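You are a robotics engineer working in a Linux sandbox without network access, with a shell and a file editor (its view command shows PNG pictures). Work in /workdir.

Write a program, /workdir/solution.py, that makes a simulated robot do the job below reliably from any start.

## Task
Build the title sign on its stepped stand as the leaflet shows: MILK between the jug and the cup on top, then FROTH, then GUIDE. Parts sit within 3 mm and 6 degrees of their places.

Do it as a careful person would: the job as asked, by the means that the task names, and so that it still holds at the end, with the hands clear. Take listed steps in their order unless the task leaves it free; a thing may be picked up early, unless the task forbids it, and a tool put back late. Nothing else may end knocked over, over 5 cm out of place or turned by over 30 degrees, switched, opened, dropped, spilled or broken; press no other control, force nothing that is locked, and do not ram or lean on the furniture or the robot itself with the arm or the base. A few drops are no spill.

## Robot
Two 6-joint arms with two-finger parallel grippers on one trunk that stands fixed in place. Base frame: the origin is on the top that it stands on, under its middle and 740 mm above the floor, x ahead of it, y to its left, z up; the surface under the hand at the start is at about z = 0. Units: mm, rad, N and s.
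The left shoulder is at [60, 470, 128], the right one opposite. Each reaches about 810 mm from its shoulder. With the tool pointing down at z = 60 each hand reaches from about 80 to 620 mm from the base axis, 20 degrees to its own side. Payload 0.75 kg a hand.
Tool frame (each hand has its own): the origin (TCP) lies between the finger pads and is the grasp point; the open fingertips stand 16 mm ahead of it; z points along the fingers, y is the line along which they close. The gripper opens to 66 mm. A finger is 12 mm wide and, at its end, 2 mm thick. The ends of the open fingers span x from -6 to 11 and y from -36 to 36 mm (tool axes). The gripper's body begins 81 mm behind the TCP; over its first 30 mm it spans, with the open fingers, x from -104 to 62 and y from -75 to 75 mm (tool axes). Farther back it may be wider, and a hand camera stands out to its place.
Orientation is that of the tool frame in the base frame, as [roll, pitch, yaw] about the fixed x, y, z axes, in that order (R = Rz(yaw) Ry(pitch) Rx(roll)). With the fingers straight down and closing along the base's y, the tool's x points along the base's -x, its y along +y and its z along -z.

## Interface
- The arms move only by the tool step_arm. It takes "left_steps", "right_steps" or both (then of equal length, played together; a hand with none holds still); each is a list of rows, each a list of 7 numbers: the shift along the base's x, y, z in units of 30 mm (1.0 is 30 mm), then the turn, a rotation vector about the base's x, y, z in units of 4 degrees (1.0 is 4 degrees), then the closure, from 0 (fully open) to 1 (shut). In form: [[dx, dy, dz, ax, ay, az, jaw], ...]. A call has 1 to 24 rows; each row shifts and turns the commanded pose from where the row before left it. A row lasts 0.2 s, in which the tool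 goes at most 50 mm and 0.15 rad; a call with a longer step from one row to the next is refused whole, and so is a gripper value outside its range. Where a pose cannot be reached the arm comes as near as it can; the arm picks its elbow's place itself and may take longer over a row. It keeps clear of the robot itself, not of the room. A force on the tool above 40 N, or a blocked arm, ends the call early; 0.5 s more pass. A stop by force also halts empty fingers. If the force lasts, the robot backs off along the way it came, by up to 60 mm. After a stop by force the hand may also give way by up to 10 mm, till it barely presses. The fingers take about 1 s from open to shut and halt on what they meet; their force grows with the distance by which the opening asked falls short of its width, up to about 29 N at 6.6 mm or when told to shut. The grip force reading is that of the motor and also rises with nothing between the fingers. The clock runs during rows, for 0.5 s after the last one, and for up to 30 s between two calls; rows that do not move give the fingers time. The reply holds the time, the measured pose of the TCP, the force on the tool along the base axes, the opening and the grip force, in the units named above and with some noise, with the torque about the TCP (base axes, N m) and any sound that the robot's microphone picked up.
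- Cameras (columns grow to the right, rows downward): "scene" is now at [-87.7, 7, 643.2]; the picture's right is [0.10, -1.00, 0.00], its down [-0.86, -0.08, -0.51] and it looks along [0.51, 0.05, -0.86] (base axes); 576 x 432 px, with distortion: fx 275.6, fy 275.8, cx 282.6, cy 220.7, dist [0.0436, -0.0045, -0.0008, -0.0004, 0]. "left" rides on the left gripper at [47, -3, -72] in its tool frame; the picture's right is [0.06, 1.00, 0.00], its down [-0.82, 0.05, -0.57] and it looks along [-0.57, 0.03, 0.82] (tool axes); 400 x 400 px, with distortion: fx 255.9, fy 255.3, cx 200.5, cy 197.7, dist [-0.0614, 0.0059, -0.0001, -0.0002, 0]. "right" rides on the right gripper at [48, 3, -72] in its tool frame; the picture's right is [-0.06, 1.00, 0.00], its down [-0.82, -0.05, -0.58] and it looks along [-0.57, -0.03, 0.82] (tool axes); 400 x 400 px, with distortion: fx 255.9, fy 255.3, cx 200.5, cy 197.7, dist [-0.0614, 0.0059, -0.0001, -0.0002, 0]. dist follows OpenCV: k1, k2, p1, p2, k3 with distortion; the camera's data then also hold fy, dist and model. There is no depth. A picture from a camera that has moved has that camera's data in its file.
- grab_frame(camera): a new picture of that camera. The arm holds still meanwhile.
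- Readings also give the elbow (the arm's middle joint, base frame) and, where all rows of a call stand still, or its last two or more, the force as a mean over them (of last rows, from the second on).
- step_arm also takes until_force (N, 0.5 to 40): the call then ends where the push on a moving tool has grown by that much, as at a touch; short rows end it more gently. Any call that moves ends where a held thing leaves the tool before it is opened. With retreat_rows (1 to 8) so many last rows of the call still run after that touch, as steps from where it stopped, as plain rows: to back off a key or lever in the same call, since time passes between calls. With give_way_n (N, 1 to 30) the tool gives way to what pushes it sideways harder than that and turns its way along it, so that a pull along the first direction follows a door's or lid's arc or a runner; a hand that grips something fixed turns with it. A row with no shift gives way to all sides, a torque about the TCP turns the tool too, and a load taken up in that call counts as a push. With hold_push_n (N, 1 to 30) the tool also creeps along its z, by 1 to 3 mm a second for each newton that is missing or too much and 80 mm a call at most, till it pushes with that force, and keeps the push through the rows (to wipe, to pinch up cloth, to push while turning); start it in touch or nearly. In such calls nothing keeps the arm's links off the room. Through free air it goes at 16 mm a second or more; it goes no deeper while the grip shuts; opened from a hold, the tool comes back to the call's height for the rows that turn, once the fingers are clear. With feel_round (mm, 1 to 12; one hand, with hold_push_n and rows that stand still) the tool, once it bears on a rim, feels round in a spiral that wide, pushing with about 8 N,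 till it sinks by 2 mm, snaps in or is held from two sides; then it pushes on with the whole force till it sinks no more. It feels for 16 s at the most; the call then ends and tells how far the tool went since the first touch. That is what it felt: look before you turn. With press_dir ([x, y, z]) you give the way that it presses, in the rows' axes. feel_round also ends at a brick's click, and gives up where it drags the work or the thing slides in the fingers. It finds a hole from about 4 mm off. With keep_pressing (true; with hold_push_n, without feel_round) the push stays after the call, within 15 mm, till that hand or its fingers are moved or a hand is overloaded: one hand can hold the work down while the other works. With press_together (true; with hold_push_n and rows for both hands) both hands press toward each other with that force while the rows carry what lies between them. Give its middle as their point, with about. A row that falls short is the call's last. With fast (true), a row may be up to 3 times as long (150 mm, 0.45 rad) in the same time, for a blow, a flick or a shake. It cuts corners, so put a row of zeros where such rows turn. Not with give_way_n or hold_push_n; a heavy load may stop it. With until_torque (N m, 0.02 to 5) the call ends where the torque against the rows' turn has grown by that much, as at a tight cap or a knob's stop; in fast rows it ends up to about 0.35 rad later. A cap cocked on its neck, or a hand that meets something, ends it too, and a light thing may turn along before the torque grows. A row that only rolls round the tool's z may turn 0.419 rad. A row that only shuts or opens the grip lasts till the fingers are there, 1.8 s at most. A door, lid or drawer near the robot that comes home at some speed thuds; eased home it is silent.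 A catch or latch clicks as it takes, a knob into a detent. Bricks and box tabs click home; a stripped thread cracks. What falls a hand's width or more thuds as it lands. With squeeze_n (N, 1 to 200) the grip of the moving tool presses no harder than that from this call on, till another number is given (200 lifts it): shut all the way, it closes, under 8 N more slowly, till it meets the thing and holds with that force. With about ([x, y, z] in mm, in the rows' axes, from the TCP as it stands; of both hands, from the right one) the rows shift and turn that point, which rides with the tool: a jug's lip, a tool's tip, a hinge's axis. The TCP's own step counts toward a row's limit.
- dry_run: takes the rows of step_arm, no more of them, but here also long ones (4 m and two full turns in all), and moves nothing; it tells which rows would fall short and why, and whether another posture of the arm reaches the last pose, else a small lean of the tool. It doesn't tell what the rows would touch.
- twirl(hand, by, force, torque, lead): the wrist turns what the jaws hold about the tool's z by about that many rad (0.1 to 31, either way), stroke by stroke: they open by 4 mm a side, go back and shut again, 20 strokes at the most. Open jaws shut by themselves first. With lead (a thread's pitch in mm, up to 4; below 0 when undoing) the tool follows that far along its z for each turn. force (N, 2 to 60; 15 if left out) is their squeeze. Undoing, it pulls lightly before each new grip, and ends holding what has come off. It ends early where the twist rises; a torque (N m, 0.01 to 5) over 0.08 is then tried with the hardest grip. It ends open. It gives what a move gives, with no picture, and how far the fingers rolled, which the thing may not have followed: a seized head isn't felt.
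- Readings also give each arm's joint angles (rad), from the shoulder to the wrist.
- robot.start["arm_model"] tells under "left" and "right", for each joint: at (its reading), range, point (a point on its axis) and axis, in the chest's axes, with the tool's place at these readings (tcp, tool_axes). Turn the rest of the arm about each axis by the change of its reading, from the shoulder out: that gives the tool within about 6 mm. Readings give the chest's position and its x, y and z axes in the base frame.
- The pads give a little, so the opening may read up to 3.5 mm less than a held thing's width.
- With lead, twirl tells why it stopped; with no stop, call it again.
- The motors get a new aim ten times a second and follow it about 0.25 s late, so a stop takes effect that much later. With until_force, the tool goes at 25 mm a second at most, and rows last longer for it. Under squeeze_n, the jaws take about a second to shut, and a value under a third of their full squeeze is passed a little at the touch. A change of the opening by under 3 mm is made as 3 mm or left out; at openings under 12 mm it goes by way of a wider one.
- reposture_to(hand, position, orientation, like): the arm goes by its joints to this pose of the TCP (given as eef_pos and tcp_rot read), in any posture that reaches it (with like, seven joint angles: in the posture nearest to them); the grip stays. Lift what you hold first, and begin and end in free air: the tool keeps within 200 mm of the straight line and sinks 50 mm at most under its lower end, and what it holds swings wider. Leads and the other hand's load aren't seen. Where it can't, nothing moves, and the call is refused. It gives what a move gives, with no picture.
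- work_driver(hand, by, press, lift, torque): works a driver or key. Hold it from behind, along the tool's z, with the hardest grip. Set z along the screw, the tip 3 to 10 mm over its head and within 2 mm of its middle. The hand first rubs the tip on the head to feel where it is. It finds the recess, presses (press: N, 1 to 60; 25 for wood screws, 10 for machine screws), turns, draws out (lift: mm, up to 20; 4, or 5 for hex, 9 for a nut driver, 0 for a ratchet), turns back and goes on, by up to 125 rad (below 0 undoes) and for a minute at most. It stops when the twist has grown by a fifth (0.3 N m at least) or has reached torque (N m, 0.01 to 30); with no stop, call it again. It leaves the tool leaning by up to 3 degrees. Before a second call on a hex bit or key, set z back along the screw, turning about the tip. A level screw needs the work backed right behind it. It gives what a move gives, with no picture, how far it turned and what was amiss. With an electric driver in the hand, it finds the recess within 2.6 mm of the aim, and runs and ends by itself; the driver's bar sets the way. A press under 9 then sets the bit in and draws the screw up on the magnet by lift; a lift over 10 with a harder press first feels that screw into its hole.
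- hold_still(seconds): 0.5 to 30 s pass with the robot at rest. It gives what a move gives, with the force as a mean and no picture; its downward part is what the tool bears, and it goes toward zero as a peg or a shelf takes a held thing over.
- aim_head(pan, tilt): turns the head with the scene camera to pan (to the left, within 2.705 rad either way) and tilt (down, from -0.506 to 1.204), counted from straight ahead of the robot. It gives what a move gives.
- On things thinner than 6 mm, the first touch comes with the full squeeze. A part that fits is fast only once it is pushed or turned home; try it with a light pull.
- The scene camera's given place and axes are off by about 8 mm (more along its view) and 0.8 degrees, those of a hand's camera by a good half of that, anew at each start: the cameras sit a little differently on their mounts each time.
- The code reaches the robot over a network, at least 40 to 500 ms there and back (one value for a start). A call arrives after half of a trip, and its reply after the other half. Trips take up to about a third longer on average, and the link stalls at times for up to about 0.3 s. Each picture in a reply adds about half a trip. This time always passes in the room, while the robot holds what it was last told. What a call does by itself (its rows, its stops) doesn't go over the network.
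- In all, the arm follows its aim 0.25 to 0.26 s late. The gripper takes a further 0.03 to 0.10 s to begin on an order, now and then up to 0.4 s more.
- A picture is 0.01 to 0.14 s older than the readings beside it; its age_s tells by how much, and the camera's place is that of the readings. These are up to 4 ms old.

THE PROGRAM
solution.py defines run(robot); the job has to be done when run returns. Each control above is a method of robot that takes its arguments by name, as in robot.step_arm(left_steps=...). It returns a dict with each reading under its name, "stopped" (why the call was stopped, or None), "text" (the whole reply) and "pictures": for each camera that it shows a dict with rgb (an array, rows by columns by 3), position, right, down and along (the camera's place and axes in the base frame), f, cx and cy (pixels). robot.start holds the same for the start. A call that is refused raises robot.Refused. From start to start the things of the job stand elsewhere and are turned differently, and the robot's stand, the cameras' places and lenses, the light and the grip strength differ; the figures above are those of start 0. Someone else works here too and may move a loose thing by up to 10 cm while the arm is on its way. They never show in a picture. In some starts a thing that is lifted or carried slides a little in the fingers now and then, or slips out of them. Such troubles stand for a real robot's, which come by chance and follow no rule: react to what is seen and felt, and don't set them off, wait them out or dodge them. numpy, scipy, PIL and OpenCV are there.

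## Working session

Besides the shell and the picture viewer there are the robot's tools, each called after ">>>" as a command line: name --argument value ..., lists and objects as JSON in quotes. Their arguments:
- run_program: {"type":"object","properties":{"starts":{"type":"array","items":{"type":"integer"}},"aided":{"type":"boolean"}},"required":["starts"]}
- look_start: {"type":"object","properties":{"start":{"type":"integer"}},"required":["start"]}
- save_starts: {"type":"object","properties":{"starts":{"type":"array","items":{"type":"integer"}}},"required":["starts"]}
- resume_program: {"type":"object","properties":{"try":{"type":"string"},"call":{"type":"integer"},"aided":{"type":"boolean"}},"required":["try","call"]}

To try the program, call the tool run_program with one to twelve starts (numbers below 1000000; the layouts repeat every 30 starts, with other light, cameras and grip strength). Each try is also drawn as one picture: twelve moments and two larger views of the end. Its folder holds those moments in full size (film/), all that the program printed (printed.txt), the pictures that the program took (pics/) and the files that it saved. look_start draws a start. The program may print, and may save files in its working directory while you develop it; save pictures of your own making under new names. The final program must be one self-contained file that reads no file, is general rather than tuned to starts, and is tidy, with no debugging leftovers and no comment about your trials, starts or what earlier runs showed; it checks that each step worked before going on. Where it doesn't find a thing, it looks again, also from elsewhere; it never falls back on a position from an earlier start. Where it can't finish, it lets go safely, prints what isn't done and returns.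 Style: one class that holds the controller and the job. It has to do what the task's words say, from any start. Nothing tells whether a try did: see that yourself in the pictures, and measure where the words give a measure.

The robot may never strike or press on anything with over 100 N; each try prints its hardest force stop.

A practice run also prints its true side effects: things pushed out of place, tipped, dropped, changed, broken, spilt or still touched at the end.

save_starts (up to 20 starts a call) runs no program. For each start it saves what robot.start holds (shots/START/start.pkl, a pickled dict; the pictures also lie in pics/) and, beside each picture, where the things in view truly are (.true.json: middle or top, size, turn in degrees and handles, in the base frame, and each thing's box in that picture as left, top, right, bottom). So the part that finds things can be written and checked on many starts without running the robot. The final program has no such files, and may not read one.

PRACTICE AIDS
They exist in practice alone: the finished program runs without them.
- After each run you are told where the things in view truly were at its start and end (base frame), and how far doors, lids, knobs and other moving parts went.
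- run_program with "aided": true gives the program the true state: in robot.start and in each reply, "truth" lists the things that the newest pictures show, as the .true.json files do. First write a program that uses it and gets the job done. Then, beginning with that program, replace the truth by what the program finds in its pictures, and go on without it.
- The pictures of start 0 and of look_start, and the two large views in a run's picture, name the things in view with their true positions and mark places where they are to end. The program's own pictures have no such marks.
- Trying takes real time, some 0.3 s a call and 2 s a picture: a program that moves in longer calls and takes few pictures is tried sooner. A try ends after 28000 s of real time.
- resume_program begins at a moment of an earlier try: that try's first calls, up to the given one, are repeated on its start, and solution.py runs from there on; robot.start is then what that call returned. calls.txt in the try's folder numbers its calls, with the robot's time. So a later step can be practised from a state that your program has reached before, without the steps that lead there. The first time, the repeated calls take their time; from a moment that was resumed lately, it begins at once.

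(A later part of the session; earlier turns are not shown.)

>>> run_program --starts '[10,24]' --aided true

```text
start 10: the program ran to its end; ended at 244 s after 94 calls; force stops 0; side effects: none; picture: runs/015_start10/film.png
truly, at the start (base frame, mm): stepped sign stand middle [308.0, 14.0, 59.0], turned -93.0 degrees; five-slot rail middle [125.0, 105.0, 8.0], turned 92.0 degrees; letter g middle [331.0, 255.0, 37.0], turned -79.0 degrees; letter u middle [318.0, -230.0, 38.0], turned -96.0 degrees; letter i middle [267.0, 289.0, 38.0], turned -79.0 degrees; letter d middle [304.0, 390.0, 38.0], turned -79.0 degrees; letter e middle [313.0, 345.0, 38.0], turned -79.0 degrees; five-slot rail middle [108.0, -288.0, 8.0], turned 162.0 degrees; letter f middle [322.0, 300.0, 38.0], turned -79.0 degrees; letter r middle [426.0, -425.0, 29.0], turned 111.0 degrees; letter o middle [369.0, -281.0, 37.0], turned -96.0 degrees; letter t middle [322.0, -184.0, 38.0], turned -96.0 degrees; letter h middle [249.0, 379.0, 38.0], turned -79.0 degrees; six-slot rail middle [184.0, 63.0, 8.0], turned -94.0 degrees; wooden jug picture middle [96.0, -103.0, 29.0], turned 53.0 degrees; letter m middle [373.0, -235.0, 38.0], turned -96.0 degrees
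truly, at the end (base frame, mm): stepped sign stand middle [308.0, 14.0, 59.0], turned -93.0 degrees; five-slot rail middle [125.0, 105.0, 8.0], turned 92.0 degrees; letter g middle [331.0, 255.0, 37.0], turned -79.0 degrees; letter u middle [318.0, -230.0, 38.0], turned -96.0 degrees; letter i middle [267.0, 289.0, 38.0], turned -79.0 degrees; letter d middle [304.0, 390.0, 38.0], turned -79.0 degrees; letter e middle [313.0, 345.0, 38.0], turned -79.0 degrees; five-slot rail middle [108.0, -288.0, 8.0], turned 162.0 degrees; letter f middle [322.0, 300.0, 38.0], turned -79.0 degrees; letter r middle [426.0, -425.0, 29.0], turned 111.0 degrees; letter o middle [369.0, -281.0, 37.0], turned -96.0 degrees; letter t middle [322.0, -184.0, 38.0], turned -96.0 degrees; letter h middle [249.0, 379.0, 38.0], turned -79.0 degrees; six-slot rail middle [184.0, 63.0, 8.0], turned -94.0 degrees; wooden jug picture middle [96.0, -103.0, 29.0], turned 53.0 degrees; letter m middle [373.0, -235.0, 38.0], turned -96.0 degrees
While searching: no clear way
While searching: no clear way
While searching: no clear way
While searching: no clear way
While searching: no clear way
While searching: no clear way
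While searching: no clear way
While searching: no place to look from
While searching: no place to look from
While searching: no place to look from
While searching: no clear way
While searching: no place to look from
While searching: no place to look from
While searching: no place to look from
missing ['I', 'I', 'K', 'F', 'H', 'G', 'D', 'E'] t 244.1 views 40 cpu 79.591232675
jug(95 -106 11 y52 t0) cup(517 -241 11 y-103 t0) R(423 -431 11 y111 t0)
LMO_TU__
________

start 24: the program ran to its end; ended at 205 s after 81 calls; force stops 0; side effects: none; picture: runs/015_start24/film.png
truly, at the start (base frame, mm): stepped sign stand middle [257.0, 57.0, 59.0], turned -94.0 degrees; five-slot rail middle [111.0, 123.0, 8.0], turned 85.0 degrees; letter g middle [354.0, 314.0, 37.0], turned -63.0 degrees; letter u middle [226.0, -182.0, 38.0], turned -92.0 degrees; letter i middle [283.0, 330.0, 38.0], turned -63.0 degrees; letter d middle [291.0, 437.0, 38.0], turned -63.0 degrees; letter e middle [312.0, 396.0, 38.0], turned -63.0 degrees; five-slot rail middle [34.0, -203.0, 8.0], turned 63.0 degrees; letter f middle [333.0, 355.0, 38.0], turned -63.0 degrees; letter r middle [292.0, -356.0, 6.0], turned 3.0 degrees; letter o middle [280.0, -230.0, 37.0], turned -92.0 degrees; letter t middle [227.0, -136.0, 38.0], turned -92.0 degrees; letter h middle [241.0, 412.0, 38.0], turned -63.0 degrees; six-slot rail middle [-28.0, 231.0, 8.0], turned 94.0 degrees; wooden jug picture middle [375.0, -283.0, 29.0], turned -7.0 degrees; letter m middle [282.0, -184.0, 38.0], turned -92.0 degrees
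truly, at the end (base frame, mm): stepped sign stand middle [280.0, 91.0, 59.0], turned -93.0 degrees; five-slot rail middle [111.0, 123.0, 8.0], turned 85.0 degrees; letter g middle [354.0, 314.0, 37.0], turned -63.0 degrees; letter u middle [226.0, -182.0, 38.0], turned -92.0 degrees; letter i middle [283.0, 330.0, 38.0], turned -63.0 degrees; letter d middle [291.0, 437.0, 38.0], turned -63.0 degrees; letter e middle [312.0, 396.0, 38.0], turned -63.0 degrees; five-slot rail middle [34.0, -203.0, 8.0], turned 63.0 degrees; letter f middle [333.0, 355.0, 38.0], turned -63.0 degrees; letter r middle [292.0, -356.0, 6.0], turned 3.0 degrees; letter o middle [280.0, -230.0, 37.0], turned -92.0 degrees; letter t middle [227.0, -136.0, 38.0], turned -92.0 degrees; letter h middle [241.0, 412.0, 38.0], turned -63.0 degrees; six-slot rail middle [-28.0, 231.0, 8.0], turned 94.0 degrees; wooden jug picture middle [375.0, -283.0, 29.0], turned -7.0 degrees; letter m middle [282.0, -184.0, 38.0], turned -92.0 degrees
While searching: no place to look from
While searching: no place to look from
While searching: no place to look from
While searching: no place to look from
While searching: no place to look from
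While searching: no place to look from
While searching: no place to look from
While searching: no place to look from
While searching: no place to look from
While searching: no place to look from
While searching: no place to look from
While searching: no place to look from
While searching: no place to look from
While searching: no place to look from
While searching: no place to look from
While searching: no place to look from
missing ['I', 'I', 'K', 'F', 'H', 'G', 'D', 'E'] t 204.8 views 34 cpu 54.124845535
cup(382 -187 11 y-127 t0) jug(377 -285 11 y-7 t0) R(292 -340 6 y3 t90)
LMO_TU__
________
```

```bash
cd /workdir; head -50 runs/015_start24/log.txt | cut -c1-220; echo; head -24 runs/015_start10/log.txt | cut -c1-220
```

```text
     + stand (256 52 0 y-95 t0)
     + leaflet (378 52 4 y-92 t0)
     + rail6 (-28 227 -0 y-86 t0)
     + rail5 (35 -209 -0 y-117 t0)
     + rail5 (113 118 0 y-96 t0)
     + rack (255 -212 0 y-92 t0)
     + rack (301 359 -0 y-63 t0)
  view 1 h head_survey c6 t15 sc 0.77 [-3.8 -0.1  0.6 -0.   0.   0.2] low:
  view 2 h head_survey c8 t18 sc 0.81 [-0.7  0.1 -0.   0.   0.  -0.1] low:
  view 3 l calibrate c10 t23 sc 0.75 [-7.   1.7  2.4 -3.1 -0.3 -0.2] low:
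  view 4 l calibrate c12 t27 sc 0.74 [-0.6 -0.7  0.3  0.5  0.3 -0.1] low:
  view 5 r calibrate c15 t37 sc 0.59 [-7.7  3.9 -3.9  3.7  2.5  1.2] low: rack 0.41/165
  view 6 r calibrate c17 t41 sc 0.62 [-0.4 -0.8 -0.5 -0.   0.1  0.1] low: rack 0.49/132
  view 7 r read_rack c19 t45 sc 0.49 [-0.3  0.2  0.1  0.  -0.3 -0.2] low: leaflet 0.34/169
     confirm rack 0.52 -> 0.53
     + L (285 -140 20 y-92 t0)
     + M (284 -186 20 y-92 t0)
     + O (282 -232 20 y-93 t0)
     + T (229 -138 20 y-92 t0)
     + U (228 -184 20 y-92 t0)
  view 7 r read_rack c19 t45 sc 0.70 [-0.   0.2  0.2  0.  -0.4 -0.2] low: leaflet 0.34/168
  view 8 l read_rack c22 t55 sc 0.39 [ 0.5  0.5  0.  -0.3  0.   0.1] low: leaflet 0.05/39 rack 0.41/478
     confirm rack 0.41 -> 0.41
  view 9 r read_rack c25 t62 sc 0.68 [-0.3 -0.1  0.2  0.  -0.  -0.1] low: leaflet 0.37/196
     confirm rack 0.70 -> 0.70
  view 9 r read_rack c25 t62 sc 0.68 [-0.3 -0.1  0.2  0.  -0.  -0.1] low: leaflet 0.37/196
  view 10 l read_rack c28 t71 sc 0.28 [-0.  0. -0. -0.  0.  0.] low: rack 0.29/407
     confirm rack 0.29 -> 0.29
  view 11 h head_survey c31 t77 sc 0.79 [-0.   0.1  0.2  0.  -0.  -0. ] low:
  view 12 h head_survey c33 t80 sc 0.78 [ 0.1  0.1  0.1 -0.  -0.   0. ] low:
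  view 13 h head_survey c35 t82 sc 0.81 [ 0.2 -0.3  0.2  0.   0.1 -0.1] low:
 inspect orange [ 385. -187.   25.] 3.0
  view 14 r inspect c37 t88 sc 0.38 [-1.3 -0.   1.4  0.1 -0.  -0.3] low: leaflet 0.20/207
     identify cup 46 0.64 (382 -187 11 y-127 t0); cup 46 0.64 (382 -187 11 y-127 t0); cup 17 0.49 (389 -177 11 y53 t0); cup 3 0.43 (418 -136 6 y139 t90);
  view 15 r inspect c39 t95 sc 0.54 [-0.1 -0.8 -1.  -0.2 -0.  -0. ] low: leaflet 0.12/179
     identify cup 25 0.50 (382 -186 11 y-127 t0); cup 23 0.50 (382 -186 11 y-128 t0); cup 19 0.48 (382 -186 11 y-129 t0); jug -10 0.12 (377 -125 6 y119 t90);
     + cup (382 -187 11 y-127 t0)
  view 15 r inspect c39 t95 sc 0.54 [-0.1 -1.1 -1.  -0.2 -0.   0. ] low: leaflet 0.12/169
 inspect orange [ 382. -290.   25.] 3.0
  view 16 r inspect c41 t100 sc 0.58 [ 0.  -0.3 -0.2 -0.1  0.  -0. ] low: leaflet 0.23/139 rack 0.50/126
     identify jug 73 0.71 (377 -285 11 y-8 t0); jug 73 0.71 (377 -285 11 y-8 t0); jug -9 0.35 (376 -286 11 y-17 t0); jug -26 0.25 (370 -288 11 y131 t0);
  view 17 r inspect c43 t104 sc 0.54 [ 0.  -0.4 -0.1 -0.2 -0.1 -0. ] low: leaflet 0.34/175
     identify jug 65 0.68 (377 -285 11 y-7 t0); jug 65 0.68 (377 -285 11 y-7 t0); jug -11 0.28 (388 -287 11 y80 t0); jug -12 0.29 (389 -277 11 y-99 t0);
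     + jug (377 -285 11 y-8 t0)
  view 17 r inspect c43 t104 sc 0.58 [ 0.2 -0.5 -0.1 -0.3 -0.1 -0.1] low: leaflet 0.37/175
 inspect white [ 282. -359.   25.] 1.9
  view 18 r inspect c45 t108 sc 0.55 [-0.4  0.  -0.4 -0.   0.1 -0. ] low: leaflet 0.45/259 M 0.40/92
     identify R 86 0.76 (292 -340 6 y3 t90); R 85 0.76 (292 -340 6 y3 t90); K 43 0.56 (292 -340 6 y3 t90); K 43 0.56 (292 -340 6 y3 t90);
     + R (292 -340 6 y3 t90)
  view 18 r inspect c45 t108 sc 0.59 [-0.6  0.1 -0.5 -0.   0.1 -0. ] low: leaflet 0.45/259 M 0.41/94

     + stand (290 13 -0 y-93 t0)
     + leaflet (432 12 4 y-90 t0)
     + rail6 (181 62 -0 y-94 t0)
     + rail5 (123 105 0 y-89 t0)
     + rail5 (101 -288 0 y-19 t0)
     + rack (336 -259 0 y-97 t0)
     + rack (292 319 0 y-80 t0)
  view 3 l calibrate c10 t24 sc 0.70 [ 4.5  2.2 -2.6  2.1 -0.8 -1.1] low: rack 0.50/70
  view 4 l calibrate c12 t28 sc 0.74 [-0.3 -1.4 -0.3  0.3 -0.2 -0.3] low:
  view 5 r calibrate c15 t36 sc 0.57 [-2.1 -1.5 -0.9 -2.  -1.8 -4.3] low: leaflet 0.49/204 rack 0.48/192
  view 6 r calibrate c17 t40 sc 0.62 [-0.3 -1.  -0.1  0.  -0.  -0. ] low: stand 0.48/560 rack 0.39/164
  view 7 r calibrate c19 t43 sc 0.62 [ 0.  -0.5  0.2 -0.1  0.   0. ] low: rack 0.45/106
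  view 8 r read_rack c21 t47 sc 0.48 [-1.1 -0.3  0.  -0.1 -0.  -0.2] low: leaflet 0.35/175
     confirm rack 0.50 -> 0.50
     + L (374 -195 20 y-96 t0)
     + M (369 -240 20 y-96 t0)
     + O (364 -286 20 y-97 t0)
     + T (318 -188 20 y-96 t0)
     + U (313 -234 20 y-97 t0)
  view 8 r read_rack c21 t47 sc 0.71 [-1.5 -0.6 -0.  -0.1  0.  -0.2] low: leaflet 0.35/175
  view 9 l read_rack c24 t56 sc 0.15 [0. 0. 0. 0. 0. 0.] low: leaflet 0.13/152 rack 0.15/483
     confirm rack 0.15 -> 0.15
  view 10 r read_rack c27 t62 sc 0.71 [-0.1  0.2  0.1 -0.1 -0.  -0. ] low: leaflet 0.39/185
     confirm rack 0.66 -> 0.66
```

```bash
cd /workdir && ls && wc -l src/*.py && cat src/a_geometry.py src/b_shapes.py
```

```text
__pycache__
ba.py
build.sh
core.py
dev.py
devpart.py
ds.py
exp_insert.py
glyphs.py
harness.py
kin.py
lib.py
main_survey.py
pics
runs
sheet.py
shots
solution.py
src
start0
t1.py
t10.py
t11.py
t12.py
t13.py
t14.py
t15.py
t16.py
t17.py
t18.py
t19.py
t2.py
t20.py
t3.py
t4.py
t5.py
t6.py
t7.py
t8.py
t9.py
tmp
vis.py
   94 src/a_geometry.py
  196 src/b_shapes.py
  317 src/c_vision.py
  143 src/d_find.py
  132 src/e_arm.py
   52 src/f_plan.py
  427 src/g_core.py
  177 src/h_survey.py
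 1538 total
"""Builds the MILK / FROTH / GUIDE sign on its stepped stand.

The head camera gives a rough map of the table. The hand cameras refine it by
fitting the edges of known shapes, and the same fits calibrate the arms. Each
part is looked at before it is taken, in the hand, and after it is put down.

Lengths are in mm. A pose is a 4 x 4 matrix. A part's x runs to the reader's
right, its y away from the reader and its z up.
"""
from collections import Counter
from itertools import product
from types import SimpleNamespace as Record

import cv2
import numpy as np
from numpy.linalg import inv, norm
from scipy.optimize import least_squares, linear_sum_assignment
from scipy.spatial.transform import Rotation

DEG = np.pi / 180


# ---------------------------------------------------------------- poses

def unit(v):
    return v / np.maximum(norm(v, axis=-1, keepdims=True), 1e-9)


def rot(vector):
    return cv2.Rodrigues(np.array(vector, float))[0]


def frame(place=(0, 0, 0), axes=None):
    pose = np.eye(4)
    pose[:3, 3] = place
    if axes is not None:
        pose[:3, :3] = axes
    return pose


def turn(x=0, y=0, z=0):
    """A pure turn by a rotation vector in degrees."""
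    return frame(axes=rot((x * DEG, y * DEG, z * DEG)))


def shift(x=0, y=0, z=0):
    return frame((x, y, z))


def level(x, y, z, yaw):
    return shift(x, y, z) @ turn(z=yaw)


def heading(pose):
    return np.arctan2(pose[1, 0], pose[0, 0]) / DEG


def apply(pose, points):
    return np.asarray(points) @ pose[:3, :3].T + pose[:3, 3]


def nudge(pose, step):
    """Shifts a pose and turns it about its own origin, in the outer axes."""
    return frame(pose[:3, 3] + step[:3], rot(step[3:]) @ pose[:3, :3])


def gap(to, start):
    """The nudge that takes start to `to`."""
    spin = Rotation.from_matrix(to[:3, :3] @ start[:3, :3].T).as_rotvec()
    return np.r_[to[:3, 3] - start[:3, 3], spin]


def apart(a, b):
    """Distance and angle (degrees) between two poses."""
    step = gap(a, b)
    return norm(step[:3]), norm(step[3:]) / DEG


def spread(pose, place, angle):
    """Covariance of a nudge, from deviations (mm, degrees) in the pose's axes."""
    axes = np.kron(np.eye(2), pose[:3, :3])
    sigma = np.r_[np.broadcast_to(place, 3), np.broadcast_to(angle, 3) * DEG]
    return axes * sigma ** 2 @ axes.T


def lattice(*axes):
    return np.stack(np.meshgrid(*axes, indexing='ij'), -1).reshape(-1, len(axes))


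def steps(reach, step):
    count = int(round(reach / step))
    return np.arange(-count, count + 1) * float(step)


# ---------------------------------------------------------------- shapes

def rect(u, v, width, height):
    return [(u + a * width / 2, v + b * height / 2)
            for a, b in ((-1, -1), (1, -1), (1, 1), (-1, 1))]


def arc(u, v, a, b, start=0, end=360, count=16):
    t = np.linspace(start, end, count, endpoint=abs(end - start) < 360) * DEG
    return list(zip(u + a * np.cos(t), v + b * np.sin(t)))


def mirrored(half, middle=()):
    return half + list(middle) + [(-x, z) for x, z in half[::-1]]


FOOT, TAB, THICK = 4, 11, 12
RAIL_HEIGHT, RACK_HEIGHT, PEG_X, SLOT_PITCH = 16, 20, 128, 41
STEP_SEATS = ((47, 106), (-5, 60), (-57, 14))
ROWS = (('jug', 'M', 'I', 'L', 'K', 'cup'), tuple('FROTH'), tuple('GUIDE'))
GLYPHS = {
    'D': [[(-15, 42), (-15, 0)] + arc(-2, 21, 17, 21, -90, 90, 11),
          [(-7, 34), (-7, 8)] + arc(-2, 21, 9, 13, -90, 90, 11)],
    'E': [[(-13, 42), (-13, 0), (14, 0), (14, 8), (-5, 8), (-5, 17), (10, 17),
           (10, 25), (-5, 25), (-5, 34), (14, 34), (14, 42)]],
    'F': [[(-13, 42), (-13, 0), (-5, 0), (-5, 17), (10, 17), (10, 25), (-5, 25),
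           (-5, 34), (14, 34), (14, 42)]],
    'G': [arc(0, 21, 16.3, 21, 47, 316, 17)
          + [(16, 8), (16, 23), (1, 23), (1, 15), (7.4, 15)]
          + arc(0, 21, 8, 13.2, 320, 47, 15)],
    'H': [mirrored([(7, 17), (7, 0), (15, 0), (15, 42), (7, 42), (7, 25)])],
    'I': [mirrored([(9, 0), (9, 8), (4, 8), (4, 34), (9, 34), (9, 42)])],
    'K': [[(-15, 0), (-7, 0), (-7, 14.2), (-3.3, 17), (7.3, 0), (16.8, 0), (2.2, 24),
           (16.4, 42), (6.4, 42), (-7, 26.3), (-7, 42), (-15, 42)]],
    'L': [[(-13, 0), (14, 0), (14, 8), (-5, 8), (-5, 42), (-13, 42)]],
    'M': [mirrored([(1.8, 8), (9, 24.5), (9, 0), (17, 0), (17, 42), (8, 42)], [(0, 24)])],
    'O': [arc(0, 21, 16.2, 21, count=24), arc(0, 21, 8, 13.2, count=20)],
    'R': [[(-15, 42), (-15, 0), (-7, 0), (-7, 16.4), (-2.3, 16.4), (6.5, 0), (15.8, 0),
           (6.5, 17.6)] + arc(1.1, 29.2, 13.2, 12.8, -50, 90, 8),
          [(-7, 34.1), (-7, 24.3)] + arc(1.1, 29.2, 4.9, 4.9, -90, 90, 8)],
    'T': [mirrored([(4, 0), (4, 34), (15, 34), (15, 42)])],
    'U': [[(-15, 42)] + arc(0, 14.7, 15, 14.7, 180, 360, 13) + [(15, 42), (7, 42)]
          + arc(0, 14.7, 7, 6.9, 360, 180, 9) + [(-7, 42)]],
    'jug': [[(-16, 0), (7, 0), (6.6, 10), (17, 15), (17, 36), (3, 36), (2.7, 40),
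             (-4.8, 40), (-17.3, 42), (-12.3, 31)],
            [(4, 32), (12.8, 32), (12.9, 17.5), (5.5, 13.7)]],
    'cup': [[(-14, 0), (2, 0), (4, 2.5), (-0.4, 3.7), (3, 9.7), (8, 9.5), (12, 10.7),
             (15.8, 13.8), (16.8, 18), (15.8, 22.2), (12.5, 25.8), (8, 27), (5, 27),
             (5, 30), (-17, 30), (-16, 12), (-11.7, 3.7), (-16, 2.5)],
            [(4.6, 23), (8, 23), (11.6, 21.4), (12.7, 18), (11.4, 15), (8, 13.5),
             (4.1, 13.7)]],
}
SYMMETRIC = tuple('HIMOTU')
PAINTED = {'white': [kind for kind in GLYPHS if len(kind) == 1], 'orange': ['jug', 'cup']}
INVENTORY = Counter(sum(ROWS, ()), stand=1, leaflet=1, rack=2, rail5=2, rail6=1)
PRISM_AXES = {'x': np.eye(3)[[1, 2, 0]], 'y': np.eye(3)[[0, 2, 1]], 'z': np.eye(3)}


def prism(loops, axis, start, end, paint):
    """An outline with holes, drawn out along an axis."""
    rings = []
    for number, loop in enumerate(loops):
        a = np.array(loop, float)
        b = np.roll(a, -1, 0)
        anticlockwise = np.sum(a[:, 0] * b[:, 1] - a[:, 1] * b[:, 0]) > 0
        rings.append(a if anticlockwise == (number == 0) else a[::-1])
    a = np.vstack(rings)
    return Record(rings=rings, a=a, b=np.vstack([np.roll(r, -1, 0) for r in rings]),
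                  axes=PRISM_AXES[axis], paint=paint,
                  low=np.r_[a.min(0), start], high=np.r_[a.max(0), end])


def inside(solid, points):
    """Which points of the prism's plane lie on its material."""
    a, b = solid.a, solid.b
    u, v = points[:, :1], points[:, 1:2]
    rise = np.where(b[:, 1] == a[:, 1], 1e-9, b[:, 1] - a[:, 1])
    crossing = a[:, 0] + (v - a[:, 1]) * (b[:, 0] - a[:, 0]) / rise
    return (((a[:, 1] > v) != (b[:, 1] > v)) & (u < crossing)).sum(1) % 2 == 1


SHARP, HOLLOW, ROUNDED = range(3)


def make_shape(prisms, spacing, boxes=None):
    """Samples the edges of a set of prisms, and boxes them for clearance tests."""
    rows = []

    def add(solid, p, q, normal_a, normal_b, kind):
        length = norm(q - p)
        count = max(1, int(round(length / spacing - 0.01)))
        for t in (np.arange(count) + 0.5) / count:
            vectors = np.array([p + t * (q - p), (q - p) / length, normal_a, normal_b])
            rows.append(np.r_[(vectors @ solid.axes).ravel(), kind, length / count])

    for solid in prisms:
        start, end = solid.low[2], solid.high[2]
        for ring in solid.rings:
            way = unit(np.roll(ring, -1, 0) - ring)
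            normal = np.c_[way[:, 1], -way[:, 0], np.zeros(len(way))]
            for i, (p, q) in enumerate(zip(ring, np.roll(ring, -1, 0))):
                for depth, facing in ((start, -1), (end, 1)):
                    add(solid, np.r_[p, depth], np.r_[q, depth], normal[i],
                        (0, 0, facing), SHARP)
                convex = way[i - 1, 0] * way[i, 1] > way[i - 1, 1] * way[i, 0]
                smooth = way[i - 1] @ way[i] > 0.85
                if convex or not smooth:
                    add(solid, np.r_[p, start], np.r_[p, end], normal[i - 1], normal[i],
                        ROUNDED if smooth else SHARP if convex else HOLLOW)
    rows = np.array(rows)
    if boxes is None:
        boxes = [(solid.low @ solid.axes, solid.high @ solid.axes) for solid in prisms]
    boxes = np.array(boxes, float)
    low, high = boxes[:, 0].min(0), boxes[:, 1].max(0)
    return Record(prisms=prisms, points=rows[:, :3], ways=rows[:, 3:6],
                  normal_a=rows[:, 6:9], normal_b=rows[:, 9:12], kind=rows[:, 12],
                  span=rows[:, 13], boxes=boxes, low=low, high=high, middle=(low + high) / 2,
                  radius=norm(high - low) / 2)


def piece_shape(name):
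    loops = [[(x, z + FOOT) for x, z in loop] for loop in GLYPHS[name]]
    half = THICK / 2
    return make_shape([prism(loops, 'y', -half, half, 'white' if len(name) == 1 else 'orange'),
                       prism([rect(0, 0, 34, THICK)], 'z', 0, FOOT, 'tan'),
                       prism([rect(0, 0, 18, 8)], 'z', -TAB, 0, 'tan')], 1.5)


def slot_x(index, count):
    return (index - (count - 1) / 2) * SLOT_PITCH


def rail_shape(count):
    holes = [rect(slot_x(i, count), 0, 19, 9) for i in range(count)]
    holes += [arc(x, 0, 4.7, 4.7) for x in (-PEG_X, PEG_X)]
    return make_shape([prism([rect(0, 0, 280, 27.8)] + holes, 'z', 0.3, RAIL_HEIGHT, 'tan')], 2.5)


RACK_SEATS = [((i - 1.5) * 46, y) for y in (28, -28) for i in range(4)]


def rack_shape():
    holes = [rect(x, y, 20.6, 10.2) for x, y in RACK_SEATS]
    return make_shape([prism([rect(0, 0, 188, 92)] + holes, 'z', 2, RACK_HEIGHT, 'grey')], 3)


def stand_shape():
    side = [(-78, 2), (78, 2), (78, 106), (26, 106), (26, 60), (-26, 60), (-26, 14), (-78, 14)]
    prisms = [prism([side], 'x', -142, 142, 'brown')]
    boxes = [((-142, front, 0), (142, 78, top)) for front, top in ((26, 106), (-26, 60), (-78, 14))]
    for (y, z), x in product(STEP_SEATS, (-PEG_X, PEG_X)):
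        prisms.append(prism([arc(x, y, 4, 4)], 'z', z, z + 11.5, 'tan'))
        boxes.append(((x - 4, y - 4, z), (x + 4, y + 4, z + 12)))
    return make_shape(prisms, 3, boxes)


def leaflet_shape():
    """The leaflet leaning back on its riser; the origin lies under its lower edge."""
    sheet = [(0, 100), (3, 100), (153, 360), (150, 361)]
    boxes = [((-220, -8, 0), (220, 175, 102))]
    boxes += [((-212, 15 * i, 100), (212, 160, 127 + 26 * i)) for i in range(10)]
    return make_shape([prism([sheet], 'x', -211, 211, 'paper'),
                       prism([rect(0, 84, 440, 182)], 'z', 0, 99, 'green')], 5, boxes)


SHAPES = {name: piece_shape(name) for name in GLYPHS}
SHAPES.update(rail5=rail_shape(5), rail6=rail_shape(6), rack=rack_shape(), stand=stand_shape(),
              leaflet=leaflet_shape())


def make_thing(kind, pose, parent=None):
    """A thing on the map. It is carried along when its parent is moved."""
    return Record(kind=kind, shape=SHAPES[kind], pose=pose, parent=parent, state=None)


def obstacle(pose, *boxes):
    """Something to keep clear of, given as boxes."""
    boxes = np.array(boxes, float)
    return Record(kind='obstacle', pose=pose,
                  shape=Record(boxes=boxes, low=boxes[:, 0].min(0), high=boxes[:, 1].max(0)))


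def ancestry(thing):
    while thing is not None:
        yield thing
        thing = thing.parent


def among(thing, things):
    return any(thing is other for other in things)


def middle(thing):
    return apply(thing.pose, thing.shape.middle)
```

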